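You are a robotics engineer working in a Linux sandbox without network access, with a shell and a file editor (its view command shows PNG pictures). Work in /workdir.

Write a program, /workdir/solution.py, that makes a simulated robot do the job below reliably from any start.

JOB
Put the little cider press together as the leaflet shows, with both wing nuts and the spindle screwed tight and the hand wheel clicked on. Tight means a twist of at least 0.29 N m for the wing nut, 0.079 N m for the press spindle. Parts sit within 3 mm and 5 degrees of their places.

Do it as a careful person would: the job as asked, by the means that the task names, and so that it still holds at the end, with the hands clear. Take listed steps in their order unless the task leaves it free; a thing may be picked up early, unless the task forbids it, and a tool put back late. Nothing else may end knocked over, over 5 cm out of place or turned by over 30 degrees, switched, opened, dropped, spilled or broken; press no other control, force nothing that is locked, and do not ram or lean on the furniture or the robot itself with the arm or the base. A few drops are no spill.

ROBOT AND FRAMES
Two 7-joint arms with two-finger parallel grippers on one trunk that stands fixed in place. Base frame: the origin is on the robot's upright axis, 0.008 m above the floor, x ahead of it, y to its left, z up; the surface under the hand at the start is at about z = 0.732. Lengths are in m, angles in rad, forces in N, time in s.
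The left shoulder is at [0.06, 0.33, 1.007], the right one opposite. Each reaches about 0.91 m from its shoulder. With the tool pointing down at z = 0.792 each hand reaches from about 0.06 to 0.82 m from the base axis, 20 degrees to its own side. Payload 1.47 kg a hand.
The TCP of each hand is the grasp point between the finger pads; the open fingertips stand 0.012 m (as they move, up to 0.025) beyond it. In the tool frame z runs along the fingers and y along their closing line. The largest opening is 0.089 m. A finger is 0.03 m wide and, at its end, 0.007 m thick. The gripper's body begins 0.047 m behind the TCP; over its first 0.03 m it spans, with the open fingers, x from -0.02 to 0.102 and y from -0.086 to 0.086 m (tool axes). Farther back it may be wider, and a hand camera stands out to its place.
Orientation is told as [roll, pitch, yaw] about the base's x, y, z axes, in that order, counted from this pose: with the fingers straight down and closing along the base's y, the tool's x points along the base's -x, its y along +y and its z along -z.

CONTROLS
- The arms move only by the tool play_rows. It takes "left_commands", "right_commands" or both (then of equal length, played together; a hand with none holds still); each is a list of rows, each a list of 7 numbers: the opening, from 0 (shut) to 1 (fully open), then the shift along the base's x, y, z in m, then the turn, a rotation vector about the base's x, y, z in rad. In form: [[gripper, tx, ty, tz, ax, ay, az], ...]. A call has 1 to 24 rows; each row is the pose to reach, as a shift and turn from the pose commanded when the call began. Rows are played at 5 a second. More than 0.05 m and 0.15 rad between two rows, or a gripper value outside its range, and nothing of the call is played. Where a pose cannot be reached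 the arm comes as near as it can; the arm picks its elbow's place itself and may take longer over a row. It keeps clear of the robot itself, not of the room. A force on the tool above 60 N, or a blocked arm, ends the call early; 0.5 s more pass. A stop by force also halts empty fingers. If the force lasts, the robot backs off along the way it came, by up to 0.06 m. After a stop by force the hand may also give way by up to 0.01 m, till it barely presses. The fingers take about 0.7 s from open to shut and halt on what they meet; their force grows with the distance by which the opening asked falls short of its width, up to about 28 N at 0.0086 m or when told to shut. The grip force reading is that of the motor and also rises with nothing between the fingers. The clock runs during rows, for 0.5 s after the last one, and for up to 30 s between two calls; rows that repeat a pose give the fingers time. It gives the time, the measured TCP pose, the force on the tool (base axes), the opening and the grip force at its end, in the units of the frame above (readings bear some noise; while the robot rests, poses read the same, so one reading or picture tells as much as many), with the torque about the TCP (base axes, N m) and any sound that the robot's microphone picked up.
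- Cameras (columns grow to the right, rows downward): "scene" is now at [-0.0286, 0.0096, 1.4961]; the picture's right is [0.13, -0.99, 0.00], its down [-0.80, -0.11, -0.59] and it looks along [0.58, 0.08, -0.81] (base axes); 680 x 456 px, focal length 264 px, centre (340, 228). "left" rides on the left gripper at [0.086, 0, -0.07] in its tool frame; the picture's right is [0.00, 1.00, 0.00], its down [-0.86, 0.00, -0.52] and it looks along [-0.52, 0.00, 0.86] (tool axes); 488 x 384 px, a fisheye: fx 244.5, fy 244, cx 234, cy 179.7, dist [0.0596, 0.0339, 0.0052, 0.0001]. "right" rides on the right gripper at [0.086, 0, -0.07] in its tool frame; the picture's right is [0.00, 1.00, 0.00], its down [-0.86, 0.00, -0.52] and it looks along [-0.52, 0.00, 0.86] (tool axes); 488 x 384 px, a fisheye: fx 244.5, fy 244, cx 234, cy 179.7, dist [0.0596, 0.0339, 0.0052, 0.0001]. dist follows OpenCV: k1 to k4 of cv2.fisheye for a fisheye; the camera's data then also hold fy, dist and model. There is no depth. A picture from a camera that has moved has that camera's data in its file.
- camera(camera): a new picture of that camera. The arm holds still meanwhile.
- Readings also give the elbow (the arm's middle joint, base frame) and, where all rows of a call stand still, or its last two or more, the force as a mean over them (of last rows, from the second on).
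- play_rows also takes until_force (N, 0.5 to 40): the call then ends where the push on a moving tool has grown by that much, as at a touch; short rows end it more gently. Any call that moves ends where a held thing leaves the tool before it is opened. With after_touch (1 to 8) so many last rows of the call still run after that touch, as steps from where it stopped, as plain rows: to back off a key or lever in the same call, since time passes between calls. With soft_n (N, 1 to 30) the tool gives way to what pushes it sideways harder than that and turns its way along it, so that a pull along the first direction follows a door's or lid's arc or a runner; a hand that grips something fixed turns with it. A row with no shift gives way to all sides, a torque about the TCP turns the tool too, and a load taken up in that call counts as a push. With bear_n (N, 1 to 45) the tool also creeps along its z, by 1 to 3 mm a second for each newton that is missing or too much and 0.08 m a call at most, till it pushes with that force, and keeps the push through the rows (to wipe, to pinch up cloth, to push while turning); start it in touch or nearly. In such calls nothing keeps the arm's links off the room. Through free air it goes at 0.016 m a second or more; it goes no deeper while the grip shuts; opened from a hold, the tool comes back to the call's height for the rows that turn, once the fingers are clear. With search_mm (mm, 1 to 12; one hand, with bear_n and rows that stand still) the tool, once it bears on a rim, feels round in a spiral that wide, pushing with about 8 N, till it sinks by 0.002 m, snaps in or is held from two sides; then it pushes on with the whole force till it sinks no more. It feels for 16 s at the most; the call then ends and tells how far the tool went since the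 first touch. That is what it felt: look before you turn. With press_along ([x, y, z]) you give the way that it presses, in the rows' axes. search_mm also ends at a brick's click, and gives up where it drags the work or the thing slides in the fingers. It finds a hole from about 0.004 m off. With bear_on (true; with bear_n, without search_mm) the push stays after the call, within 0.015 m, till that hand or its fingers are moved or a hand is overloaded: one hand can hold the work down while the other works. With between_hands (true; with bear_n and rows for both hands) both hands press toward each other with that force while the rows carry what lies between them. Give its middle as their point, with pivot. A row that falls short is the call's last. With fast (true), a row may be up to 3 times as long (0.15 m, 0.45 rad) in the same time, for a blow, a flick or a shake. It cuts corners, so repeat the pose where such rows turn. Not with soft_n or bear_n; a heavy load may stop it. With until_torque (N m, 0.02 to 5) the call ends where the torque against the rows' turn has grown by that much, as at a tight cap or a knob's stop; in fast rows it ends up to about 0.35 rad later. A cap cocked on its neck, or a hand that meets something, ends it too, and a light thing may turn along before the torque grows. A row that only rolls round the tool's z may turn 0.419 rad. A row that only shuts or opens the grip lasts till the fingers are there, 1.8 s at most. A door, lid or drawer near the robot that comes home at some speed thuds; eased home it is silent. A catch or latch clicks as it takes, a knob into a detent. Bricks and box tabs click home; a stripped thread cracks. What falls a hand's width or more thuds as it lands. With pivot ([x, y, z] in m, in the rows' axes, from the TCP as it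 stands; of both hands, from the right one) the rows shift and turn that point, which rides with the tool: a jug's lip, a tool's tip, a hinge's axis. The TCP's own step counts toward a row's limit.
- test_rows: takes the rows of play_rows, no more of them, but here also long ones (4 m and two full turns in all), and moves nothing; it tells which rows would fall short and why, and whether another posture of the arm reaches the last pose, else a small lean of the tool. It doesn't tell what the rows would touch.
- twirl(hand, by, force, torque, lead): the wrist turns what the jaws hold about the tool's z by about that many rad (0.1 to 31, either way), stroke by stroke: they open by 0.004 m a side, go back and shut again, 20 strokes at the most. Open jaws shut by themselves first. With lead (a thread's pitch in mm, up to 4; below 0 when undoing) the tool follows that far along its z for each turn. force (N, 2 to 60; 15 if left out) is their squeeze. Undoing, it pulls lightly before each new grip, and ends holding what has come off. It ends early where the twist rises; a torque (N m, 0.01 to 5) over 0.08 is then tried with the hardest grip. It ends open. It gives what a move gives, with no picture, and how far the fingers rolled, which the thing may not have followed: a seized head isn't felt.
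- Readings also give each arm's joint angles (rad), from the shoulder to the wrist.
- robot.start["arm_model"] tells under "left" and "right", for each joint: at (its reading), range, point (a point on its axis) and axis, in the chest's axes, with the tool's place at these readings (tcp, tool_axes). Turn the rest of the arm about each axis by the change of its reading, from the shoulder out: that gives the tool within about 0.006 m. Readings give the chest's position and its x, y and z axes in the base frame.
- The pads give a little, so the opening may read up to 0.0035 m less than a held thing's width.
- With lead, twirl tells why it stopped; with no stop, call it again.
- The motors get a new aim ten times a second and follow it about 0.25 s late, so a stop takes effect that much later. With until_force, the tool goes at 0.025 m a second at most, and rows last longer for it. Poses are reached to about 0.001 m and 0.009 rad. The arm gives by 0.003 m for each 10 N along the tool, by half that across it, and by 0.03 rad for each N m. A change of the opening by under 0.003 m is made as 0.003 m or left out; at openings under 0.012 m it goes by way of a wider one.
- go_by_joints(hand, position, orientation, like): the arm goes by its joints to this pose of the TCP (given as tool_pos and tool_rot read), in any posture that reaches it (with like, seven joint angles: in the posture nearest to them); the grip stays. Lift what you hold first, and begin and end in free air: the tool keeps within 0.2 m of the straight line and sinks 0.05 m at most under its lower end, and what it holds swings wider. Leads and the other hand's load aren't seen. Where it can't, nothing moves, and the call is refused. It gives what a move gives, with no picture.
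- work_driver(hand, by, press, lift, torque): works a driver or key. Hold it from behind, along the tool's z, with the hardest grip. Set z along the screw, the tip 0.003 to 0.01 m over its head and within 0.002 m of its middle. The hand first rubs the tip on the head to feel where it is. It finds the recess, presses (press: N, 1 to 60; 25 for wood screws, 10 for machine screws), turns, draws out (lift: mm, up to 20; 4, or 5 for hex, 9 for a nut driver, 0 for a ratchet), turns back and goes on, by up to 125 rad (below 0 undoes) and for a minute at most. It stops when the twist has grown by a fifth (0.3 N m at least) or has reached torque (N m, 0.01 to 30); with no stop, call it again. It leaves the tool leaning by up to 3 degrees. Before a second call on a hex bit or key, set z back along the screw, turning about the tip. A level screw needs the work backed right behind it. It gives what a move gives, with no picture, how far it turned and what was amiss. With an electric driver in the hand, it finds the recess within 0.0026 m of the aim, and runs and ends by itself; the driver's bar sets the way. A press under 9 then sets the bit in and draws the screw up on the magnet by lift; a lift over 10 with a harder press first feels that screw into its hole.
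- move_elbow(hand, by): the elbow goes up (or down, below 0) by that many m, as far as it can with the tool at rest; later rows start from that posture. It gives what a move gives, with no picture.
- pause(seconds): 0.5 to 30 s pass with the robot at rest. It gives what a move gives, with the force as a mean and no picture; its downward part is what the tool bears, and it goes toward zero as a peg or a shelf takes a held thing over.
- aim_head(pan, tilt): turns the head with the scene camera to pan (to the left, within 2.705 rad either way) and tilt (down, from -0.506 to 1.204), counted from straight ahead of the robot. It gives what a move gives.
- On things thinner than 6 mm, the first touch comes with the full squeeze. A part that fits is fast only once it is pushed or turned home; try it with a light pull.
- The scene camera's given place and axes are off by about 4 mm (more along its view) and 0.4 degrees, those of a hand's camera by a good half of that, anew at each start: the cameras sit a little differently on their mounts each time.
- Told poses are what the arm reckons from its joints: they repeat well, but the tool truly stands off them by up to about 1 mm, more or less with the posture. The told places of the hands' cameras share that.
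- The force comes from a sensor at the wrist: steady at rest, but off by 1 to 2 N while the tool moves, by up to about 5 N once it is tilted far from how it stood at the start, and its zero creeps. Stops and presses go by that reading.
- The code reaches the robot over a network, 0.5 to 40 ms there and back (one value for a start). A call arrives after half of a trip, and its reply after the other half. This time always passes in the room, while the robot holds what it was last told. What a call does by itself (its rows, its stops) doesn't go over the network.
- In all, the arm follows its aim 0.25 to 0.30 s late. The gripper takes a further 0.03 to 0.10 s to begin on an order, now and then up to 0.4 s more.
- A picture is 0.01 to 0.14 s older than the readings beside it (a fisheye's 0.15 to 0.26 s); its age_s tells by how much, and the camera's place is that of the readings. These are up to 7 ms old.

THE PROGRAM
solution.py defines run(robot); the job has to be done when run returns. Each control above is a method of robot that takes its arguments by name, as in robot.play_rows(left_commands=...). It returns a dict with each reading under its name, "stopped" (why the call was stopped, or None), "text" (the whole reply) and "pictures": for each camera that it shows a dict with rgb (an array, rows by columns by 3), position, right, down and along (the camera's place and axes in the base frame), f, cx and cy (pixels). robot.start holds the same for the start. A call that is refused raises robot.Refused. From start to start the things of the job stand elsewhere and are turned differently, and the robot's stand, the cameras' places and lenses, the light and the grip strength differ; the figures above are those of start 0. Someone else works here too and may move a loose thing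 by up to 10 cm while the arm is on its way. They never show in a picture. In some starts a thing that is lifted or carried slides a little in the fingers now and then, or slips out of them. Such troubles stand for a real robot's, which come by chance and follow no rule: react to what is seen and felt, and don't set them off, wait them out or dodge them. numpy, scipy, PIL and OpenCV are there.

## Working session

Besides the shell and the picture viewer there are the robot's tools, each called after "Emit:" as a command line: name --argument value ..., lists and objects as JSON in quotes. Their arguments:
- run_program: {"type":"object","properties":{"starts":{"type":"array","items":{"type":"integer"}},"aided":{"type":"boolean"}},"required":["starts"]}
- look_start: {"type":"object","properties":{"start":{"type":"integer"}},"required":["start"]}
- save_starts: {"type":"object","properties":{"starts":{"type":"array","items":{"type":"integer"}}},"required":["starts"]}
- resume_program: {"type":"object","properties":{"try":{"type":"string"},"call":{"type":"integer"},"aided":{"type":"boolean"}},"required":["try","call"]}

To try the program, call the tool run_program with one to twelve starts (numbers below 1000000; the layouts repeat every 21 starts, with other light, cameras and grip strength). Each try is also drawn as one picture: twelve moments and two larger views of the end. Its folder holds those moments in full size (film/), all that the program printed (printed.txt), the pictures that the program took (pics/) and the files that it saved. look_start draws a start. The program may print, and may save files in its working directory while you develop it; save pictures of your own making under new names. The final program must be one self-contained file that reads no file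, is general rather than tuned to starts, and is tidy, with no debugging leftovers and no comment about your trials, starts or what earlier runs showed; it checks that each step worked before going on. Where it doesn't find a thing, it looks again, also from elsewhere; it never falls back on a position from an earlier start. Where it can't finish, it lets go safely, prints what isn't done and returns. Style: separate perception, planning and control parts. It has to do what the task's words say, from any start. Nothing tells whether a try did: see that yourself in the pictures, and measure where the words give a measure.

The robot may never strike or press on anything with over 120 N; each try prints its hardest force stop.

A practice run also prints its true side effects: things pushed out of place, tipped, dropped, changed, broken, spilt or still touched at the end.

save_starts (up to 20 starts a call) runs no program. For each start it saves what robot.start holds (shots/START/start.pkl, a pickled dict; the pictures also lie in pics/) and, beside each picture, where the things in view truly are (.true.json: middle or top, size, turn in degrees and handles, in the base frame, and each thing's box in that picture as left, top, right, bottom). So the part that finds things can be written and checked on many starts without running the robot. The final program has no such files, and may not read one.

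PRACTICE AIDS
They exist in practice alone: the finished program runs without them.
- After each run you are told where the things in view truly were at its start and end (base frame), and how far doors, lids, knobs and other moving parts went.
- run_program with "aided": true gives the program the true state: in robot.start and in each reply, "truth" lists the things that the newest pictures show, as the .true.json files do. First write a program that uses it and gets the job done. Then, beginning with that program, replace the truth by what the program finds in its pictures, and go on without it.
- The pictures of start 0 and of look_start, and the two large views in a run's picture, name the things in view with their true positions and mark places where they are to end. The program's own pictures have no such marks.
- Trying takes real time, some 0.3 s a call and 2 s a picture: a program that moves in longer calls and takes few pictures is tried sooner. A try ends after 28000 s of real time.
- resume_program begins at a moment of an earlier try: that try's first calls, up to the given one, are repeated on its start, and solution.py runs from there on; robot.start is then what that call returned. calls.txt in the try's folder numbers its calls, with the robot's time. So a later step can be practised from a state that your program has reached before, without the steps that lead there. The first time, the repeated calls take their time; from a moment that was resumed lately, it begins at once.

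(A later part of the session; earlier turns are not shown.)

```bash
cd /workdir && cat src/0*.py src/10_geometry.py src/30_models.py src/35_kinds.py
```

```text
"""Puts the little cider press together.

Sections: geometry, models of the parts, perception, planning, control, and the job itself.
Lengths are in m and angles in rad; a pose is a 4 x 4 matrix in the robot's base frame.
"""
import copy
import functools
import itertools
import math

import cv2
import numpy as np
from scipy import ndimage
from scipy.spatial.transform import Rotation

MM = 0.001
PI = math.pi
X, Y, Z = np.eye(3)


class Trouble(Exception):
    """A step did not work out; whoever catches it may try again."""


class Surprise(Trouble):
    """A trouble which suggests that things no longer stand as they were seen."""


# ======================================================================================
# Geometry
# ======================================================================================

def norm(v):
    return float(np.linalg.norm(v))


def unit(v):
    v = np.asarray(v, float)
    return v / np.maximum(np.linalg.norm(v, axis=-1, keepdims=True), 1e-12)


def wrap(angle, period=2 * PI):
    return (angle + period / 2) % period - period / 2


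def rotation(vector):
    """Matrix of a rotation vector."""
    angle = math.sqrt(vector[0] ** 2 + vector[1] ** 2 + vector[2] ** 2)
    if angle < 1e-12:
        return np.eye(3)
    x, y, z = vector[0] / angle, vector[1] / angle, vector[2] / angle
    cross = np.array([[0, -z, y], [z, 0, -x], [-y, x, 0]])
    return np.eye(3) + math.sin(angle) * cross + (1 - math.cos(angle)) * cross @ cross


def rotation_vector(matrix):
    return Rotation.from_matrix(matrix[:3, :3]).as_rotvec()


def pose(position=(0, 0, 0), axes=None):
    result = np.eye(4)
    result[:3, 3] = position
    if axes is not None:
        result[:3, :3] = axes
    return result


def shift(x=0.0, y=0.0, z=0.0):
    return pose((x, y, z))


def turn(axis, angle):
    return pose(axes=rotation(np.asarray(axis) * angle))


def flat(position, yaw=0.0):
    """Level pose with the given heading."""
    return pose(position, rotation(Z * yaw))


def inverse(frame):
    return pose(-frame[:3, :3].T @ frame[:3, 3], frame[:3, :3].T)


def carry(frame, points):
    return np.asarray(points) @ frame[:3, :3].T + frame[:3, 3]


def moved(frame, offset):
    return pose(frame[:3, 3] + offset, frame[:3, :3])


def raised(frame, height):
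    return moved(frame, Z * height)


def nudged(frame, twist):
    """The pose shifted by twist[:3] and turned about its origin by twist[3:], in the outer axes."""
    return pose(frame[:3, 3] + twist[:3], rotation(twist[3:]) @ frame[:3, :3])


def difference(start, end):
    """The twist that nudges start onto end."""
    return np.concatenate([end[:3, 3] - start[:3, 3], rotation_vector(end[:3, :3] @ start[:3, :3].T)])


def level_change(start, end):
    """The level part of the motion from start to end, to be applied to what goes with it."""
    twist = difference(start, end) * (1, 1, 0, 0, 0, 1)
    return nudged(start, twist) @ inverse(start)


def heading(vector):
    return math.atan2(vector[1], vector[0])


def bearing(angle):
    return np.array([math.cos(angle), math.sin(angle), 0.0])


def angle_between(a, b):
    return math.acos(float(np.clip(unit(a) @ unit(b), -1, 1)))


def aligned(frame, direction):
    """The pose turned about its origin the shortest way that lays its z along the direction."""
    axis = np.cross(frame[:3, 2], direction)
    axis = unit(axis) if norm(axis) > 1e-9 else frame[:3, 0]
    return nudged(frame, np.concatenate([np.zeros(3), axis * angle_between(frame[:3, 2], direction)]))


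def tool_pose(position, yaw=0.0, lean=0.0):
    """Tool pointing down; a positive lean tips its body away from the side that bears the camera."""
    return pose(position, rotation(Z * yaw) @ rotation(Y * lean) @ np.diag([-1.0, 1.0, -1.0]))


# ======================================================================================
# Models of the hand and of the parts
# ======================================================================================

FULL_OPENING = 0.089


def fingertip(opening):
    """How far the fingertips stand beyond the TCP; they swing out on an arc as the hand shuts."""
    return -0.0303 + math.sqrt(0.055 ** 2 - (opening / 2 - 0.009) ** 2)


def hand_boxes(opening):
    """Boxes (low corner, high corner) in the tool frame that cover the hand; the pads come first."""
    half, tip = opening / 2, fingertip(opening)
    knuckle = 0.056 + 0.72 * half
    finger = [((-0.015, half, tip - 0.044), (0.015, half + 0.007, tip)),
              ((-0.009, half + 0.007, tip - 0.044), (0.009, half + 0.014, tip - 0.009)),
              ((-0.014, half + 0.002, tip - 0.06), (0.014, half + 0.02, tip - 0.038)),
              ((-0.013, half + 0.006, tip - 0.08), (0.013, knuckle, tip - 0.052))]
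    boxes = []
    for (x0, y0, z0), (x1, y1, z1) in finger:
        boxes += [((x0, y0, z0), (x1, y1, z1)), ((x0, -y1, z0), (x1, -y0, z1))]
    boxes += [((-0.022, -0.05, -0.062), (0.022, 0.05, -0.046)),
              ((-0.029, -0.053, -0.1), (0.029, 0.053, -0.062)),
              ((-0.04, -0.053, -0.18), (0.04, 0.053, -0.1)),
              ((-0.059, -0.018, -0.152), (-0.03, 0.018, -0.098)),
              ((-0.05, -0.05, -0.29), (0.05, 0.05, -0.18)),
              ((0.03, -0.008, -0.13), (0.085, 0.008, -0.085)),
              ((0.072, -0.014, -0.102), (0.111, 0.014, -0.062))]
    return np.array(boxes)


@functools.lru_cache(maxsize=64)
def hand_shape(opening):
    """The hand as something that hides a part of its own camera's picture."""
    shape = Shape()
    for low, high in hand_boxes(opening)[:10]:
        shape.solid(rectangle(*(high - low)[:2], *(high + low)[:2] / 2), low[2], high[2])
    return shape


def finger_outline(opening):
    """The edges of the open fingers that their own camera sees against the table."""
    half, tip, shape = opening / 2, fingertip(opening), Shape(1.5 * MM)
    for side in (-1, 1):
        shape.line((0.015, side * (half + 0.0073), tip - 0.014), (0.015, side * (half + 0.0073), tip - 0.003))
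        shape.line((0.015, side * (half + 0.002), tip - 0.0015), (0.015, side * (half + 0.0065), tip - 0.0015), count=4)
        shape.line((-0.011, side * (half + 0.00085), tip), (0.011, side * (half + 0.00085), tip))
        shape.line((-0.015, side * (half + 0.00036), tip - 0.032), (-0.015, side * (half + 0.00036), tip - 0.005))
    return shape


# The pan's origin is on the table under its middle, and its x runs through both posts.
PAN_RADIUS, SPOUT_REACH, PAN_FLOOR, RING_TOP = 0.125, 0.149, 0.030, 0.046
SLOT_RADIUS, POST_OFFSET, SHOULDER, POST_TOP = 0.066, 0.104, 0.182, 0.212
SLOTS = [turn(Z, PI / 12 + k * PI / 6) @ shift(SLOT_RADIUS, 0, PAN_FLOOR) for k in range(12)]


def pan_shape():
    shape, segment = Shape(7 * MM), Shape(4 * MM)
    segment.loop(rectangle(0.0099, 0.0261), 0.0154)
    for x in (-0.01, 0.01):
        segment.line((x, -0.013, 0.0154), (x, 0.013, 0.0154))
    for slot in SLOTS:
        shape.join(segment, slot)
    shape.circle(PAN_RADIUS, 0.0447).circle(0.1203, 0.0447)
    shape.spacing = 4 * MM
    for x in (-POST_OFFSET, POST_OFFSET):
        shape.cylinder(0.0079, 0.06, SHOULDER, x, foot=False).solid(polygon(0.012, 8) + (x, 0), PAN_FLOOR, 0.06)
        shape.cylinder(0.004, SHOULDER + 0.002, POST_TOP - 0.004, x, foot=False, top=False)
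        shape.bulk(polygon(0.004, 8) + (x, 0), SHOULDER, POST_TOP)
    shape.bulk(polygon(PAN_RADIUS, 24), 0, PAN_FLOOR).bulk(rectangle(0.012, 2 * SPOUT_REACH), 0, PAN_FLOOR)
    return shape.ring(0.056, 0.076, 0, RING_TOP).ring(0.12, PAN_RADIUS, 0, RING_TOP)


def nut_shape():
    """Origin in the middle of the underside, z along the thread, x through both wings."""
    wing = np.array([(8.7, 2.4), (17.0, 3.7), (23.2, 14.3), (22.2, 23.1), (13.8, 23.2), (8.3, 13.9)]) * MM
    shape = Shape(1.6 * MM).cylinder(0.009, 0, NUT_HUB)
    for angle in (0, PI):
        shape.join(Shape(1.6 * MM).prism(wing, -0.002, 0.002), turn(Z, angle) @ turn(X, PI / 2))
    return shape


def spindle_shape():
    """Origin under the collar, z toward the peg that takes the wheel."""
    shape = Shape(1.6 * MM).cylinder(COLLAR_RADIUS, 0, COLLAR_HEIGHT)
    shape.cylinder(0.0044, COLLAR_HEIGHT, PEG_TOP, foot=False)
    return shape.cylinder(0.0047, -THREAD_LENGTH, 0, top=False)


def beam_shape():
    shape = Shape(4 * MM).prism(rectangle(0.24, BEAM_WIDTH), 0, BEAM_HEIGHT)
    shape.spacing = 2 * MM
    shape.circle(0.0063, BEAM_HEIGHT)
    return shape.circle(0.0048, BEAM_HEIGHT, -POST_OFFSET).circle(0.0048, BEAM_HEIGHT, POST_OFFSET)


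def board_shape():
    """The wooden board with the block in which the spindle can stand; origin under the block's hole."""
    shape = Shape(5 * MM).prism(rectangle(0.15, 0.12, -0.045, -0.030), 0, BOARD_HEIGHT, foot=False)
    shape.spacing = 3 * MM
    return shape.prism(rectangle(0.05, 0.05), BOARD_HEIGHT, BLOCK_TOP).circle(0.0063, BLOCK_TOP)


def leaflet_shape():
    """The leaflet on its stand; origin under the middle of its lower edge, x toward its back."""
    half, depth, low, high = 0.2105, 0.151, 0.004, 0.266
    corners = [(0, -half, low), (0, half, low), (depth, half, high), (depth, -half, high)]
    shape = Shape(8 * MM)
    for start, end in zip(corners, corners[1:] + corners[:1]):
        shape.line(start, end)
    for share in np.arange(30) / 30:
        shape.bulk(rectangle(0.3, 2 * half, 0.15 + share * depth), 0, low + (share + 1 / 30) * (high - low))
    return shape


STAVE_THICKNESS, STAVE_WIDTH, STAVE_LENGTH = 0.010, 0.026, 0.100
HOOP_RADIUS, HOOP_INSIDE, HOOP_HEIGHT = 0.0765, 0.062, 0.020
DISC_RADIUS, PLATE_HEIGHT, RAM_HEIGHT = 0.0536, 0.020, 0.118
BEAM_WIDTH, BEAM_HEIGHT = 0.030, 0.017
NUT_HUB, NUT_SPAN = 0.0124, 0.0464
COLLAR_RADIUS, COLLAR_HEIGHT, PEG_TOP, THREAD_LENGTH = 0.0143, 0.016, 0.030, 0.031
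WHEEL_RADIUS, WHEEL_HEIGHT, WHEEL_HUB = 0.0275, 0.016, 0.0198
BOARD_HEIGHT, BLOCK_TOP = 0.0085, 0.046

PAN, NUT, SPINDLE, BEAM, BOARD = pan_shape(), nut_shape(), spindle_shape(), beam_shape(), board_shape()
LEAFLET = leaflet_shape()
RACK = Shape(5 * MM).prism(rectangle(0.252, 0.1), 0, 0.03)
POCKETS = [shift(0.042 * (column - 2.5), 0.028 * row, 0.01) for column in range(6) for row in (-1, 1)]
STAVE = Shape(3 * MM).prism(rectangle(STAVE_THICKNESS, STAVE_WIDTH), 0, STAVE_LENGTH)
FULL_RACK = functools.reduce(lambda shape, pocket: shape.join(STAVE, pocket), POCKETS, Shape().join(RACK))
HOOP = Shape(4 * MM).cylinder(HOOP_RADIUS, 0, HOOP_HEIGHT).circle(HOOP_INSIDE, HOOP_HEIGHT)
HOOP.hulls = Shape().ring(HOOP_INSIDE, HOOP_RADIUS, 0, HOOP_HEIGHT).hulls
PLATE = (Shape(4 * MM).circle(DISC_RADIUS, 0.005).solid(polygon(DISC_RADIUS, 16), 0, 0.005)
         .join(Shape().cylinder(0.008, 0.005, PLATE_HEIGHT)))
RAM = (Shape(3.5 * MM).cylinder(DISC_RADIUS, 0, 0.0184).cylinder(0.0194, 0.0184, 0.0237)
       .cylinder(0.0125, 0.0237, RAM_HEIGHT, foot=False))
WHEEL = Shape().cylinder(WHEEL_RADIUS, 0, WHEEL_HEIGHT).circle(0.0215, WHEEL_HEIGHT).circle(0.012, WHEEL_HUB)


class Kind:
    """One sort of thing as it rests on a level surface.

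    rest is its pose over that surface, and levels are the heights of the edges that mark it from
    above. These look the same after a turn by period (0 if it is round), and twins are the changes
    of pose that they hardly tell apart. A small part may also lie on the board or, with one of its
    slants, against it; its tint weighs red, green and blue so that it stands out against wood.
    """

    def __init__(self, name, shape, levels, period, rest=np.eye(4), tint=None, twins=(np.eye(4),), slants=(np.eye(4),)):
        self.name, self.shape, self.levels, self.period = name, shape, levels, period
        self.rest, self.tint, self.twins, self.slants = rest, tint, twins, slants


def turns(count, period=2 * PI):
    return [turn(Z, period * i / count) for i in range(count)]


LYING = turn(Y, PI / 2) @ turn(Z, PI / 2)
STEEL, BRASS = (-1.0, 0.0, 1.0), (-0.4, 1.4, -1.0)
KINDS = {kind.name: kind for kind in [
    Kind("pan", PAN, [RING_TOP], PI / 6, twins=turns(6, PI)),
    Kind("leaflet", LEAFLET, [0.004], 2 * PI),
    Kind("rack", FULL_RACK, [0.03, 0.11], PI),
    Kind("board", BOARD, [BOARD_HEIGHT, BLOCK_TOP], 2 * PI),
    Kind("stave", STAVE, [0.11], PI, shift(z=0.01)),
    Kind("hoop", HOOP, [HOOP_HEIGHT], 0),
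    Kind("ram", RAM, [0.02, RAM_HEIGHT], 0),
    Kind("plate", PLATE, [0.005, PLATE_HEIGHT], 0),
    Kind("beam", BEAM, [BEAM_HEIGHT], PI),
    Kind("wheel", WHEEL, [WHEEL_HEIGHT], 0, tint=STEEL),
    Kind("spindle", SPINDLE, [0.016], 2 * PI, shift(z=COLLAR_RADIUS) @ LYING, STEEL,
         [np.eye(4), shift(z=COLLAR_HEIGHT) @ turn(Y, PI)], [turn(X, pitch) for pitch in (-0.5, -0.25, 0, 0.25, 0.5)]),
    Kind("nut", NUT, [0.011], 2 * PI, shift(z=0.009) @ LYING, BRASS,
         slants=[turn(X, pitch) @ turn(Z, roll) for pitch in (-0.35, 0, 0.35) for roll in (-0.35, 0, 0.35)])]}


PARTS = ("plate", "hoop", "ram", "beam", "nut", "spindle", "wheel")


class Thing:
    """A thing at a pose. It is doubtful until it has been seen from close by, and lost if it is not there."""

    def __init__(self, kind, frame, shape=None):
        self.kind, self.frame, self.shape = kind, frame, shape or kind.shape
        self.doubtful, self.lost = kind.name in PARTS, False

    @property
    def name(self):
        return self.kind.name

    @property
    def position(self):
        return self.frame[:3, 3]


class Seat:
    """Where a part comes to rest on the pan, and in how many turns about its axis it may.

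    The hand guides it in by depth; it then lets go, and the part sinks the last bit, its fall, alone.
    """

    def __init__(self, name, frame, count, depth, fall=0.0):
        self.name, self.frame, self.depth, self.fall = name, frame, depth, fall
        self.places = [raised(frame, fall) @ around for around in turns(count)]


class Thread:
    """How a part is screwed home.

    It has count grips of the given width all round, and the fingers clear it at the given opening.
    A twist over onset shows that it has run down; it is then tightened with the full twist.
    """

    def __init__(self, width, opening, count, onset, twist):
        self.width, self.opening, self.count, self.onset, self.twist = width, opening, count, onset, twist


BEAM_TOP = SHOULDER + BEAM_HEIGHT
PLATE_SEAT = Seat("plate", shift(z=PAN_FLOOR), 8, 0.016)
STAVE_SEATS = [Seat("stave", SLOTS[k], 2, 0.016) for k in (0, 11, 5, 6, 1, 10, 4, 7, 2, 9, 3, 8)]
HOOP_SEAT = Seat("hoop", shift(z=0.112), 12, 0.008, fall=0.01)
RAM_SEAT = Seat("ram", shift(z=0.036), 12, 0.098)
BEAM_SEAT = Seat("beam", shift(z=SHOULDER), 2, POST_TOP - SHOULDER)
NUT_SEATS = [Seat("nut", shift(x, 0, POST_TOP - 0.007), 24, 0.007) for x in (-POST_OFFSET, POST_OFFSET)]
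SPINDLE_SEAT = Seat("spindle", shift(z=BEAM_TOP + 0.009), 24, 0.022)
WHEEL_SEAT = Seat("wheel", shift(z=BEAM_TOP + COLLAR_HEIGHT), 12, 0.014)
THREADS = {"nut": Thread(0.018, 0.058, 2, 0.15, 0.42), "spindle": Thread(0.0288, 0.042, 24, 0.08, 0.2)}

cat: 'src/0*.py': No such file or directory
```

```bash
cd /workdir && cat src/20_shapes.py src/40_view.py src/45_fit.py
```

```text
class Shape:
    """A rigid thing: sample points on its edges and the convex solids that can hide them.

    A sample with a radius lies on the axis of a cylinder and stands for a point of its outline.
    """

    def __init__(self, spacing=2 * MM):
        self.spacing = spacing
        self.points = np.zeros((0, 3))
        self.tangents = np.zeros((0, 3))
        self.radii = np.zeros(0)
        self.solids = []
        self.hulls = []

    def _add(self, points, tangents, radius=0.0):
        self.points = np.vstack([self.points, points])
        self.tangents = np.vstack([self.tangents, np.broadcast_to(tangents, points.shape)])
        self.radii = np.concatenate([self.radii, np.full(len(points), radius)])
        return self

    def line(self, start, end, radius=0.0, trim=0.8 * MM, count=None):
        start, end = np.asarray(start, float), np.asarray(end, float)
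        along, length = unit(end - start), norm(end - start) - 2 * trim
        count = count or max(1, round(length / self.spacing))
        steps = trim + (np.arange(count) + 0.5) / count * length
        return self._add(start + steps[:, None] * along, along, radius)

    def loop(self, corners, z):
        corners = [(*corner, z) for corner in corners]
        for start, end in zip(corners, corners[1:] + corners[:1]):
            self.line(start, end)
        return self

    def circle(self, radius, z, x=0.0, y=0.0):
        count = max(10, round(2 * PI * radius / self.spacing))
        angles = (np.arange(count) + 0.5) * 2 * PI / count
        cos, sin, zero = np.cos(angles), np.sin(angles), np.zeros(count)
        return self._add(np.stack([x + radius * cos, y + radius * sin, zero + z], 1), np.stack([-sin, cos, zero], 1))

    def solid(self, corners, low, high):
        """An upright prism over a convex, anticlockwise polygon; it hides but shows no edges."""
        corners = np.asarray(corners, float)
        sides = np.roll(corners, -1, 0) - corners
        normals = unit(np.stack([sides[:, 1], -sides[:, 0], 0 * sides[:, 0]], 1))
        offsets = np.sum(normals[:, :2] * corners, 1)
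        self.solids.append((np.vstack([normals, Z, -Z]), np.concatenate([offsets, [high, -low]])))
        return self.bulk(corners, low, high)

    def bulk(self, corners, low, high):
        """An upright prism that only counts as an obstacle."""
        self.hulls.append(np.array([(x, y, z) for z in (low, high) for x, y in corners]))
        return self

    def prism(self, corners, low, high, foot=True):
        self.loop(corners, high)
        if foot:
            self.loop(corners, low)
        if high - low > 6 * MM:
            for corner in corners:
                self.line((*corner, low), (*corner, high))
        return self.solid(corners, low, high)

    def cylinder(self, radius, low, high, x=0.0, y=0.0, foot=True, top=True):
        for z in [low] * foot + [high] * top:
            self.circle(radius, z, x, y)
        for side in (-1, 1):
            self.line((x, y, low), (x, y, high), side * radius)
        return self.solid(polygon(radius, 12 if radius < 0.02 else 20) + (x, y), low, high)

    def ring(self, inner, outer, low, high, hiding=False):
        """The wall of a tube, without edges."""
        inside, outside = polygon(inner, 24), polygon(outer, 24)
        for i in range(24):
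            (self.solid if hiding else self.bulk)([inside[i - 1], outside[i - 1], outside[i], inside[i]], low, high)
        return self

    def join(self, other, frame=np.eye(4), edges=True):
        """Adds another shape at the given pose, with its edges or only as something that hides."""
        if edges:
            self.points = np.vstack([self.points, carry(frame, other.points)])
            self.tangents = np.vstack([self.tangents, other.tangents @ frame[:3, :3].T])
            self.radii = np.concatenate([self.radii, other.radii])
        for normals, offsets in other.solids:
            normals = normals @ frame[:3, :3].T
            self.solids.append((normals, offsets + normals @ frame[:3, 3]))
        self.hulls += [carry(frame, hull) for hull in other.hulls]
        return self

    def amid(self, frame, surroundings):
        """This shape, standing at the given pose, with the surroundings as something that hides."""
        return Shape().join(self).join(surroundings, inverse(frame), edges=False)

    def seen_from(self, eye):
        """The sample points, those of the cylinders moved to where the eye sees their outline."""
        sight = eye - self.points
        sight -= self.tangents * np.sum(sight * self.tangents, 1, keepdims=True)
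        ratio = np.abs(self.radii) / np.maximum(np.linalg.norm(sight, axis=1), np.abs(self.radii) + 1e-9)
        sight = unit(sight)
        sideways = np.cross(self.tangents, sight) * (self.radii * np.sqrt(1 - ratio ** 2))[:, None]
        return self.points + sideways + sight * (np.abs(self.radii) * ratio)[:, None]

    def hides(self, points, eye, margin=-0.2 * MM):
        """Tells for each point whether a solid, grown by the margin, stands between it and the eye."""
        hidden = np.zeros(len(points), bool)
        for normals, offsets in self.solids:
            room = offsets + margin - points @ normals.T
            rate = (eye - points) @ normals.T
            rate = np.where(np.abs(rate) < 1e-12, 1e-12, rate)
            crossing = room / rate
            enters = np.where(rate < 0, crossing, 0).max(1)
            leaves = np.where(rate > 0, crossing, 1).min(1)
            hidden |= np.maximum(enters, 0) < np.minimum(leaves, 1)
        return hidden


def polygon(radius, corners, phase=0.0):
    angles = phase + np.arange(corners) * 2 * PI / corners
    return radius * np.stack([np.cos(angles), np.sin(angles)], 1)


def rectangle(length, width, x=0.0, y=0.0):
    return np.array([(-1, -1), (1, -1), (1, 1), (-1, 1)]) * (length / 2, width / 2) + (x, y)


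# ======================================================================================
# Perception
# ======================================================================================

class View:
    """A picture with the camera that took it; tool and opening tell where the fingers were."""

    def __init__(self, picture, correction=np.eye(4), tool=None, opening=None):
        axes = np.array([picture["right"], picture["down"], picture["along"]], float).T
        self.frame = pose(picture["position"], Rotation.from_matrix(axes).as_matrix()) @ correction
        self.focal = np.array([picture["f"], picture.get("fy", picture["f"])])
        self.centre = np.array([picture["cx"], picture["cy"]])
        self.fisheye = np.array(picture["dist"]) if picture.get("model") == "fisheye" else None
        self.tool, self.opening = tool, opening
        self.rgb = cv2.GaussianBlur(picture["rgb"].astype(np.float32), (0, 0), 0.5)

    @property
    def eye(self):
        return self.frame[:3, 3]

    def project(self, points, frame=None):
        frame = self.frame if frame is None else frame
        local = (np.asarray(points) - frame[:3, 3]) @ frame[:3, :3]
        if self.fisheye is None:
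            return local[..., :2] / np.maximum(local[..., 2:], 1e-3) * self.focal + self.centre
        radius = np.maximum(np.hypot(local[..., 0], local[..., 1]), 1e-12)
        scale = self._bend(np.arctan2(radius, local[..., 2])) / radius
        return local[..., :2] * scale[..., None] * self.focal + self.centre

    def _bend(self, angle):
        k, square = self.fisheye, angle * angle
        return angle * (1 + square * (k[0] + square * (k[1] + square * (k[2] + square * k[3]))))

    def with_camera(self, frame):
        other = copy.copy(self)
        other.frame = frame
        return other

    def shows(self, points, behind_hand=False):
        """Tells which points lie in the picture and are not behind the hand that bears the camera."""
        pixels = self.project(points)
        height, width = self.rgb.shape[:2]
        shown = np.all((pixels > 4) & (pixels < (width - 5, height - 5)), axis=-1)
        if self.tool is not None and not behind_hand:
            to_tool = inverse(self.tool)
            shown &= ~hand_shape(self.opening).hides(carry(to_tool, points), carry(to_tool, self.eye), 1.2 * MM)
        return shown

    def merit(self, points):
        """From 0 to 1, how well the picture shows the points from above."""
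        sight = self.eye - points
        steepness = np.clip(sight[..., 2] / np.linalg.norm(sight, axis=-1), 0, 1)
        return steepness ** 6 * self.shows(points.reshape(-1, 3)).reshape(steepness.shape)

    def sample(self, image, pixels):
        pixels = pixels.astype(np.float32)
        return cv2.remap(image, pixels[..., 0], pixels[..., 1], cv2.INTER_CUBIC, borderMode=cv2.BORDER_REPLICATE)

    def edges_near(self, points, tangents, reach):
        """Looks across each model edge, up to reach pixels far, for the likeliest edge in the picture.

        Returns the pixels found, the directions in which it looked and a weight from 0 to 1 for each.
        """
        if not len(points):
            return np.zeros((0, 2)), np.zeros((0, 2)), np.zeros(0)
        pixels = self.project(points)
        along = unit(self.project(points + tangents * 0.2 * MM) - pixels)
        across = np.stack([-along[:, 1], along[:, 0]], 1)
        steps = np.arange(-reach - 1, reach + 1.01, 0.5)
        line = pixels[:, None] + steps[None, :, None] * across[:, None]
        rows = [self.sample(self.rgb, line + side * along[:, None]) for side in (-1.0, 0.0, 1.0)]
        profile = sum(rows) / 3
        light = np.sqrt(profile[:, 1:-1].mean(2) + 15) / 10
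        slope = np.linalg.norm(profile[:, 2:] - profile[:, :-2], axis=2) / light
        drift = np.linalg.norm(rows[2] - rows[0], axis=2)[:, 1:-1] / 2 / light
        before, middle, after = slope[:, :-2], slope[:, 1:-1], slope[:, 2:]
        strength = np.maximum(middle - 1.2 * drift[:, 1:-1] - 1.0, 0) * (middle >= before) * (middle > after)
        merit = strength / (strength + 12) * np.exp(-(steps[2:-2] / reach) ** 2 * 1.5)
        index = np.arange(len(points)), merit.argmax(1)
        curve = np.minimum(before[index] - 2 * middle[index] + after[index], -1e-6)
        offset = steps[2:-2][index[1]] + 0.25 * np.clip((before[index] - after[index]) / curve, -1, 1)
        return pixels + offset[:, None] * across, across, strength[index] ** 2 / (strength[index] ** 2 + 16)


class Sighting:
    """The edges of one shape as they were found in one picture."""

    def __init__(self, view, shape, frame, camera, reach, own_hand=False):
        eye = carry(inverse(frame), camera[:3, 3])
        points = shape.seen_from(eye)
        looking = view.with_camera(camera)
        shown = ~shape.hides(points, eye) & looking.shows(carry(frame, points), behind_hand=own_hand)
        self.view, self.points = view, points[shown]
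        self.pixels, self.across, self.weights = looking.edges_near(
            carry(frame, self.points), shape.tangents[shown] @ frame[:3, :3].T, reach)

    def misses(self, frame, camera):
        return np.sum((self.pixels - self.view.project(carry(frame, self.points), camera)) * self.across, 1)


def adjust(views, shapes, arrange, spread, reaches, own_hand=()):
    """Finds the unknowns that lay the shapes' edges onto those in the pictures.

    arrange(unknowns) gives a (shape pose, camera pose) for each view. The unknowns start at zero and
    are expected to stay within their spread. Returns them with the share of the edges that were
    confirmed and the number of edge points in sight.
    """
    spread = np.asarray(spread, float)
    free = np.nonzero(spread > 0)[0]
    unknowns = np.zeros(len(spread))
    support, count = 0.0, 0
    for reach in reaches:
        sightings = [Sighting(view, shape, *places, reach, i in own_hand)
                     for i, (view, shape, places) in enumerate(zip(views, shapes, arrange(unknowns)))]

        def misses(values):
            return np.concatenate([seen.misses(*places) for seen, places in zip(sightings, arrange(values))])

        errors, weights = misses(unknowns), np.concatenate([seen.weights for seen in sightings])
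        count = len(errors)
        if count < 8:
            return unknowns, 0.0, count
        slopes = np.stack([(errors - misses(unknowns + 1e-5 * np.eye(len(spread))[i])) / 1e-5 for i in free], 1)
        step, stiffness = np.zeros(len(free)), 1 / spread[free] ** 2
        for tolerance in np.array([3, 2, 1.4, 1, 1]) * max(0.45, reach / 5):
            trust = 0.5 * weights / (1 + ((errors - slopes @ step) / tolerance) ** 2)
            step = np.linalg.solve(slopes.T @ (slopes * trust[:, None]) + np.diag(stiffness),
                                   slopes.T @ (trust * errors) - stiffness * unknowns[free])
        unknowns[free] += step
        support = float(np.mean(weights * np.exp(-((errors - slopes @ step) / 0.9) ** 2)))
    return unknowns, support, count


class Fit:
    """A pose found in pictures, with the share of the model's edges that the pictures confirm."""

    def __init__(self, frame, support, count):
        self.frame, self.support, self.count = frame, support, count
        self.score = support


def fit_pose(views, shape, guess, spread, reaches=(6, 4, 3, 2, 1.5), about=None):
    """Refines a pose; spread says how far it may shift along and turn about a frame's axes, by default its own."""
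    about = guess if about is None else about
    local = inverse(about) @ guess

    def arrange(twist):
        frame = about @ nudged(np.eye(4), twist) @ local
        return [(frame, view.frame) for view in views]

    if not views:
        return Fit(guess, 0.0, 0)
    twist, support, count = adjust(views, [shape] * len(views), arrange, spread, reaches)
    return Fit(arrange(twist)[0][0], support, count)


def calibrate(views, pan=None):
    """Finds how a hand camera really sits, from pictures of the open fingers and, if given, of the pan."""
    def arrange(values):
        cameras = [view.frame @ nudged(np.eye(4), values[:6]) for view in views]
        places = [(view.tool, camera) for view, camera in zip(views, cameras)]
        if pan is not None:
            frame = nudged(pan, np.array([*values[6:9], 0, 0, values[9]]))
            places += [(moved(frame, slack), camera) for slack, camera in zip(values[10:].reshape(-1, 3), cameras)]
        return places

    spread, shapes = [3 * MM] * 3 + [0.004] * 3, [finger_outline(view.opening) for view in views]
    if pan is not None:
        spread += [6 * MM] * 3 + [0.03] + [0.35 * MM] * 3 * len(views)
        shapes += [PAN] * len(views)
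    values, support, _ = adjust(views * 2, shapes, arrange, spread, (12, 9, 6, 4, 3, 2, 1.5), range(len(views)))
    return nudged(np.eye(4), values[:6]), support
```

```bash
cd /workdir && cat src/50_search.py src/64_layout.py src/78_lookout.py
```

```text
class Overview:
    """Top-down maps of what several pictures show at a given height, to search them for a thing."""

    STRIDE = 8

    def __init__(self, views, low, high, cell):
        self.views, self.corner, self.cell = views, np.array(low), cell
        self.blocks = np.ceil((np.array(high) - low) / (cell * self.STRIDE)).astype(int)
        self.size = self.blocks * self.STRIDE
        self.known = {}

    def _enlarged(self, coarse):
        return cv2.resize(coarse.astype(np.float32), tuple(self.size[::-1]), interpolation=cv2.INTER_LINEAR)

    def maps(self, height):
        """The edges (strength times cosine and sine of twice their normal's heading) and the colours."""
        if height not in self.known:
            cells = (np.indices(self.blocks).transpose(1, 2, 0) + 0.5) * self.STRIDE - 0.5
            points = np.dstack([self.corner + cells * self.cell, np.full(self.blocks, height)])
            edges, weights = np.zeros((*self.size, 2), np.float32), np.zeros((*self.size, 1), np.float32)
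            colours = np.zeros((*self.size, 3), np.float32)
            for view in self.views:
                weight = view.merit(points)
                weight *= ndimage.binary_erosion(weight > 0, border_value=1)
                if weight.max() < 0.02:
                    continue
                image = view.sample(np.log(view.rgb + 10), self._enlarged(view.project(points)))
                image, weight = cv2.GaussianBlur(image, (0, 0), 0.7), self._enlarged(weight)[..., None]
                dx, dy = (cv2.Sobel(image, cv2.CV_32F, *order) for order in ((0, 1), (1, 0)))
                slope = cv2.merge([cv2.transform(part, np.ones((1, 3))) for part in (dx * dx - dy * dy, 2 * dx * dy)])
                strength = cv2.magnitude(*cv2.split(slope))[..., None]
                grain = np.median(strength[weight > weight.max() / 4])
                edges += slope * weight / (strength + 12 * grain + 0.1)
                colours += image * weight
                weights += weight
            usual = colours.sum((0, 1)) / (weights.sum() + 1e-6)
            self.known[height] = edges / (weights + 0.02), (colours + 0.002 * usual) / (weights + 0.002)
        return self.known[height]

    def _edge_scores(self, kind, floor, yaw):
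        points, normals, levels = outline_from_above(kind)
        cells = np.round(points @ rotation(Z * yaw)[:2, :2].T / self.cell).astype(int)
        half, scores = np.abs(cells).max(), 0
        for (index, level), (part, wave) in itertools.product(enumerate(kind.levels), enumerate((np.cos, np.sin))):
            kernel = np.zeros((2 * half + 1, 2 * half + 1), np.float32)
            np.add.at(kernel, tuple(cells[levels == index].T + half), wave(2 * (normals[levels == index] + yaw)))
            edges = self.maps(round(floor + level, 4))[0][..., part]
            scores = scores + cv2.filter2D(edges, -1, kernel / len(points), borderType=cv2.BORDER_CONSTANT)
        return scores

    def _tint_scores(self, kind, floor, yaw):
        half, border = int(0.042 / self.cell), 2 * round(5 * MM / self.cell) + 1
        inside = np.zeros((2 * half + 1, 2 * half + 1), np.float32)
        for hull in kind.shape.hulls:
            cells = np.round((carry(turn(Z, yaw) @ kind.rest, hull)[:, 1::-1] / self.cell + half) * 16)
            cv2.fillConvexPoly(inside, cv2.convexHull(cells.astype(np.int32)), 1.0, shift=4)
        around = cv2.dilate(inside, cv2.getStructuringElement(cv2.MORPH_ELLIPSE, (border, border))) - inside
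        tint = self.maps(round(floor + kind.levels[0], 4))[1] @ np.float32(kind.tint)
        within, without = (cv2.filter2D(tint, -1, mask / mask.sum()) for mask in (inside, around))
        scatter = sum(cv2.filter2D(tint * tint, -1, mask / mask.sum()) for mask in (inside, around))
        contrast = within - without
        return contrast / np.sqrt(contrast ** 2 + 2 * np.maximum(scatter - within ** 2 - without ** 2, 0) + 0.03)

    def spots(self, kind, floor):
        """The likeliest poses of a thing that rests at the given height, with scores up to 1, best first."""
        radius = np.linalg.norm(outline_from_above(kind)[0], axis=1).max()
        best, yaws = np.full(self.size, -1.0, np.float32), np.zeros(self.size, np.float32)
        for yaw in np.linspace(0, kind.period, max(1, round(kind.period * radius / (4.5 * MM))), endpoint=False):
            scores = self._edge_scores(kind, floor, yaw)
            if kind.tint:
                scores = 0.4 * scores + 0.6 * self._tint_scores(kind, floor, yaw)
            yaws[scores > best] = yaw
            best = np.maximum(best, scores)
        peaks = np.argwhere(best == cv2.dilate(best, np.ones((2 * round(0.016 / self.cell) + 1,) * 2)))
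        peaks = peaks[np.argsort(-best[tuple(peaks.T)])[:60]]
        return [(float(best[tuple(peak)]), flat((*(self.corner + peak * self.cell), floor), yaws[tuple(peak)]) @ kind.rest)
                for peak in peaks]


@functools.lru_cache(maxsize=None)
def outline_from_above(kind):
    """The level edges that show from above: their places, the headings of their normals, and their levels."""
    eye = carry(inverse(kind.rest), 3 * Z)
    points = kind.shape.seen_from(eye)
    shown = ~kind.shape.hides(points, eye, -0.05 * MM)
    points, tangents = carry(kind.rest, points), kind.shape.tangents @ kind.rest[:3, :3].T
    gaps = np.abs(points[:, 2:] - np.array(kind.levels))
    shown &= (np.abs(tangents[:, 2]) < 0.75) & (gaps.min(1) < 12 * MM)
    return points[shown, :2], np.arctan2(tangents[shown, 0], -tangents[shown, 1]), gaps[shown].argmin(1)


def best_views(views, point, count=3):
    merits = [float(view.merit(point[None])[0]) for view in views]
    return [views[i] for i in np.argsort(merits)[::-1][:count] if merits[i] > max(merits) / 8]


def fit_resting(views, kind, guess, slack=5 * MM, reaches=(5, 4, 3, 2, 1.5), shape=None):
    """Refines the pose of a thing at rest; a small part may also be propped up."""
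    radius = np.linalg.norm(outline_from_above(kind)[0], axis=1).max()
    lift, tilt = (0.7 * slack, 25 * slack) if kind.tint else (0.5 * MM, 0)
    spread = [slack, slack, lift, tilt, tilt, slack / radius if kind.period else 0]
    return fit_pose(views, shape or kind.shape, guess, spread, reaches, pose(guess[:3, 3]))


def fit_closely(views, kind, guess, floor, surroundings):
    """Fits a thing in close pictures, trying the ways in which a small part may be propped up."""
    guesses = [guess]
    if kind.tint:
        level = flat((*guess[:2, 3], floor), heading((guess @ inverse(kind.rest))[:3, 0])) @ kind.rest
        guesses += [raised(level @ twin @ slant, lift)
                    for twin in kind.twins for slant in kind.slants for lift in (0, BOARD_HEIGHT)]
    rough = sorted((fit_resting(views, kind, frame, reaches=(9, 6, 4, 3)) for frame in guesses), key=lambda fit: -fit.support)
    fits = [fit_resting(views, kind, fit.frame, 3 * MM, (3, 2, 2, 1.5)) for fit in rough[:4]]
    best = max(fits, key=lambda fit: fit.support).frame
    return fit_resting(views, kind, best, 2 * MM, (2, 1.5), kind.shape.amid(best, surroundings))


def search(overview, kind, floor, vacant=lambda point: True, count=1):
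    """Finds things of a kind at places that are vacant; returns their fits, the most convincing first."""
    found = []
    spots = (spot for spot in overview.spots(kind, floor) if vacant(spot[1][:3, 3]))
    for score, guess in itertools.islice(spots, 2 + count):
        views = best_views(overview.views, guess[:3, 3])
        fit = max((fit_resting(views, kind, guess @ twin) for twin in kind.twins), key=lambda fit: fit.support)
        fit.score = score + fit.support
        found.append(fit)
    return sorted(found, key=lambda fit: -fit.score)


def find_pan(overview):
    """Finds the bare pan, and with it the height of the table."""
    kind = KINDS["pan"]
    floor = max((0.726, 0.734, 0.742, 0.75, 0.758), key=lambda height: overview.spots(kind, height)[0][0])
    guess = search(overview, kind, floor)[0].frame
    return fit_pose(best_views(overview.views, guess[:3, 3], 4), PAN, guess, [3 * MM, 3 * MM, 5 * MM, 0, 0, 0.02])


def find_leaflet(overview, pan):
    """Finds the leaflet behind the pan by its lower edge, where white paper rises from the darker table."""
    floor, near = pan[2, 3], round((pan[0, 3] - overview.corner[0]) / overview.cell)
    blue, half = overview.maps(round(floor + 0.004, 4))[1][..., 2], round(0.26 / overview.cell)
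    cells = (np.indices((2 * half + 1, 2 * half + 1)).transpose(1, 2, 0) - half) * overview.cell
    spots = []
    for yaw in np.arange(-0.5, 0.51, 0.025):
        ahead, aside = np.moveaxis(cells @ rotation(Z * yaw)[:2, :2], 2, 0)
        paper = (ahead > 0) & (ahead < 0.012) & (np.abs(aside) < 0.21)
        table = (np.abs(ahead) < 0.012) & (np.abs(aside) < 0.25) & ~paper
        scores = cv2.filter2D(blue, -1, paper / paper.sum() - table / table.sum())
        scores[:near] = 0
        peak = np.array(np.unravel_index(scores.argmax(), scores.shape))
        spots.append((scores.max(), flat((*(overview.corner + peak * overview.cell), floor), yaw)))
    return max(spots, key=lambda spot: spot[0])[1]


def fit_held(view, shape, hold, slack=2 * MM):
    """Finds how a part sits between the pads; the fit's frame is its pose in the tool's axes."""
    pads = view.tool @ shift(z=fingertip(view.opening) - 0.01)
    spread = [slack, 0.3 * MM, slack, 0.004, 20 * slack, 5 * slack]
    fit = fit_pose([view], shape, view.tool @ hold, spread, (8, 6, 4, 3, 2, 1.5), pads)
    fit.frame = inverse(view.tool) @ fit.frame
    return fit


def fit_press(views, shape, guess):
    return fit_pose(views, shape, guess, [2 * MM, 2 * MM, 0.7 * MM, 0, 0, 0.02])


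def fit_seated(views, shape, guess, surroundings):
    """Finds how a part stands on the pan."""
    return fit_pose(views, shape.amid(guess, surroundings), guess, [MM, MM, 2 * MM, 0.015, 0.015, 0.03], (5, 4, 3, 2, 1.5))


def fit_screw(views, shape, guess):
    """Finds how a nut or the spindle stands, however it is turned."""
    return max((fit_seated(views, shape, guess @ around, Shape()) for around in turns(16 if shape is NUT else 1, PI)),
               key=lambda fit: fit.support)


def is_seated(fit, seat):
    miss = fit.frame[:3, 3] - seat[:3, 3]
    return (fit.support > 0.3 and norm(miss[:2]) < 4.5 * MM and abs(miss[2]) < 3.5 * MM
            and angle_between(fit.frame[:3, 2], Z) < 0.09)


def find_press(overview, shape, last):
    """Finds the pan again with what is mounted on it, taking it to have turned by less than a right angle."""
    guesses = [last]
    for _, spot in overview.spots(KINDS["pan"], last[2, 3])[:2]:
        swing = [wrap(heading((spot @ twin)[:3, 0]) - heading(last[:3, 0]), PI) for twin in KINDS["pan"].twins]
        guesses += [pose(spot[:3, 3], (last @ turn(Z, angle))[:3, :3]) for angle in swing]
    spread = [5 * MM, 5 * MM, 0.5 * MM, 0, 0, 0.05]
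    return max((fit_pose(best_views(overview.views, guess[:3, 3]), shape, guess, spread) for guess in guesses),
               key=lambda fit: fit.support)


class Layout:
    """What is known of the table: the pan, the parts mounted on it, and everything else."""

    def __init__(self):
        self.table = 0.742
        self.pan = None
        self.mounted = []
        self.things = []

    def named(self, name):
        return [thing for thing in self.things if thing.name == name]

    def press(self):
        """The shape of the pan with all that is mounted on it."""
        shape = Shape().join(PAN)
        for part in self.mounted:
            shape.join(part.shape, part.frame, edges=part.name not in ("nut", "plate"))
        return shape

    def placed(self, without=(), press=True):
        placed = [(thing.shape, thing.frame) for thing in self.things if thing not in without and not thing.lost]
        if press and self.pan is not None:
            placed.append((self.press(), self.pan))
        return placed

    def relief(self, without=(), press=True):
        """The height map; while the pan is not found, anything as high as its posts may stand anywhere."""
        return Relief(self.table + (POST_TOP if self.pan is None else 0), self.placed(without, press))

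    def around(self, thing):
        """The thing's neighbours, as a shape that may hide a part of it."""
        shape = Shape()
        for other, frame in self.placed([thing]):
            if norm(frame[:2, 3] - thing.position[:2]) < 0.2:
                shape.join(other, frame, edges=False)
        return shape

    def vacancy(self, without=(), press=True):
        """A test whether a point is clear of all that is known and higher than the board."""
        relief = self.relief(without, press)
        return lambda point: relief.room([shift(*point[:2], self.table + 0.012)], np.zeros((1, 3)))[0] >= 0


SURVEY = {"right": [(0.45, -0.36, 0.0), (0.68, -0.33, 0.0), (0.64, -0.1, 0.3), (0.42, -0.08, 0.3)],
          "left": [(0.45, 0.5, 0.0), (0.66, 0.36, 0.0), (0.45, 0.25, 0.0)]}


class Crew:
    """Both hands, one of them at work at a time, and the ways in which they look for things."""

    def __init__(self, robot):
        self.layout, readings = Layout(), dict(robot.start)
        self.hands = {side: Hand(robot, side, readings, self.layout) for side in ("left", "right")}

    def hand(self, side):
        """The hand of that side, with the other one out of its way."""
        self.hands["left" if side == "right" else "right"].park()
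        return self.hands[side]

    def sides_for(self, position):
        return ("left", "right") if position[1] > 0 else ("right", "left")

    def look_at(self, target, distance, count):
        return self.hand(self.sides_for(target)[0]).look_at(target, distance, count)

    def overview(self):
        """Looks the whole table over; at first this also shows roughly how the cameras sit."""
        views = []
        for side, stations in SURVEY.items():
            hand, own = self.hand(side), []
            for goal in filter(hand.can_reach, (tool_pose((x, y, 1.02), PI + yaw, 0.54) for x, y, yaw in stations)):
                hand.travel(goal, FULL_OPENING)
                own.append(hand.look())
            correction = calibrate(own)[0] if own and self.layout.pan is None else np.eye(4)
            hand.correction = hand.correction @ correction
            views += [view.with_camera(view.frame @ correction) for view in own]
        return Overview(views, (0.18, -0.62), (1.0, 0.8), 2 * MM)

    def survey(self):
        """Finds everything on the table for the first time."""
        layout, overview = self.layout, self.overview()
        fit = find_pan(overview)
        if fit.support < 0.4:
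            raise Trouble("the pan is not to be seen")
        layout.pan, layout.table = fit.frame, fit.frame[2, 3]
        layout.things = [Thing(KINDS["leaflet"], find_leaflet(overview, layout.pan))]
        for name in ("rack", "board", "hoop", "ram", "plate", "beam", "wheel", "spindle", "nut", "nut"):
            frame = search(overview, KINDS[name], layout.table, layout.vacancy())[0].frame
            layout.things.append(Thing(KINDS[name], frame, RACK if name == "rack" else None))
            if name == "rack":
                layout.things += [Thing(KINDS["stave"], frame @ pocket) for pocket in POCKETS]

    def take_stock(self):
        """Looks the table over again and follows whatever has moved."""
        layout, overview = self.layout, self.overview()
        layout.pan = find_press(overview, layout.press(), layout.pan).frame
        for thing in layout.things:
            if thing.name in PARTS + ("board",) and not thing.lost:
                views, shape = best_views(overview.views, thing.position), thing.shape.amid(thing.frame, layout.around(thing))
                if fit_resting(views, thing.kind, thing.frame, shape=shape).support < 0.28:
                    thing.frame = search(overview, thing.kind, layout.table, layout.vacancy([thing]))[0].frame
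                    thing.doubtful = True

    def inspect(self, thing):
        """Looks at a thing from close by and tells whether it is there."""
        layout = self.layout
        views = self.look_at(thing.position, 0.19 if thing.kind.tint else 0.26, 2)
        fit = fit_closely(views, thing.kind, thing.frame, layout.table, layout.around(thing))
        thing.lost = fit.support < 0.3
        if not thing.lost:
            thing.frame, thing.doubtful = fit.frame, False
        return not thing.lost

    def locate(self, thing):
        """Makes sure of where a thing is. If it is gone, searches around its place and then all over the table."""
        if not thing.lost and (not thing.doubtful or self.inspect(thing)):
            return
        layout, last = self.layout, thing.frame
        centre = np.array([*last[:2, 3], layout.table])
        for everywhere in (False, True):
            overview = self.overview() if everywhere else Overview(
                self.look_at(centre, 0.3, 3), centre[:2] - 0.18, centre[:2] + 0.18, 2 * MM)
            for fit in search(overview, thing.kind, layout.table, layout.vacancy([thing]))[:2]:
                thing.frame, thing.lost = fit.frame, False
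                if fit.support > 0.22 and self.inspect(thing):
                    return
                thing.frame, thing.lost = last, True
        raise Trouble(f"the {thing.name} is not to be found")

    def gauge(self):
        """Finds exactly how both cameras sit and where the bare pan stands."""
        layout = self.layout
        for side in ("right", "left"):
            hand = self.hand(side)
            views = hand.look_at(layout.pan[:3, 3] + Z * RING_TOP, 0.25, 4, 3)
            rough = fit_pose(views, PAN, layout.pan, [8 * MM, 8 * MM, MM, 0, 0, 0.06], (14, 10, 6, 4, 3)).frame
            correction = calibrate(views, rough)[0]
            views = [view.with_camera(view.frame @ correction) for view in views]
            fit = fit_pose(views, PAN, rough, [2 * MM, 2 * MM, 2 * MM, 0, 0, 0.02], (4, 3, 2, 1.5))
            if fit.support < 0.45:
                raise Surprise("the pan is not where it should be")
            hand.correction = hand.correction @ correction
            layout.pan, layout.table = fit.frame, fit.frame[2, 3]
```

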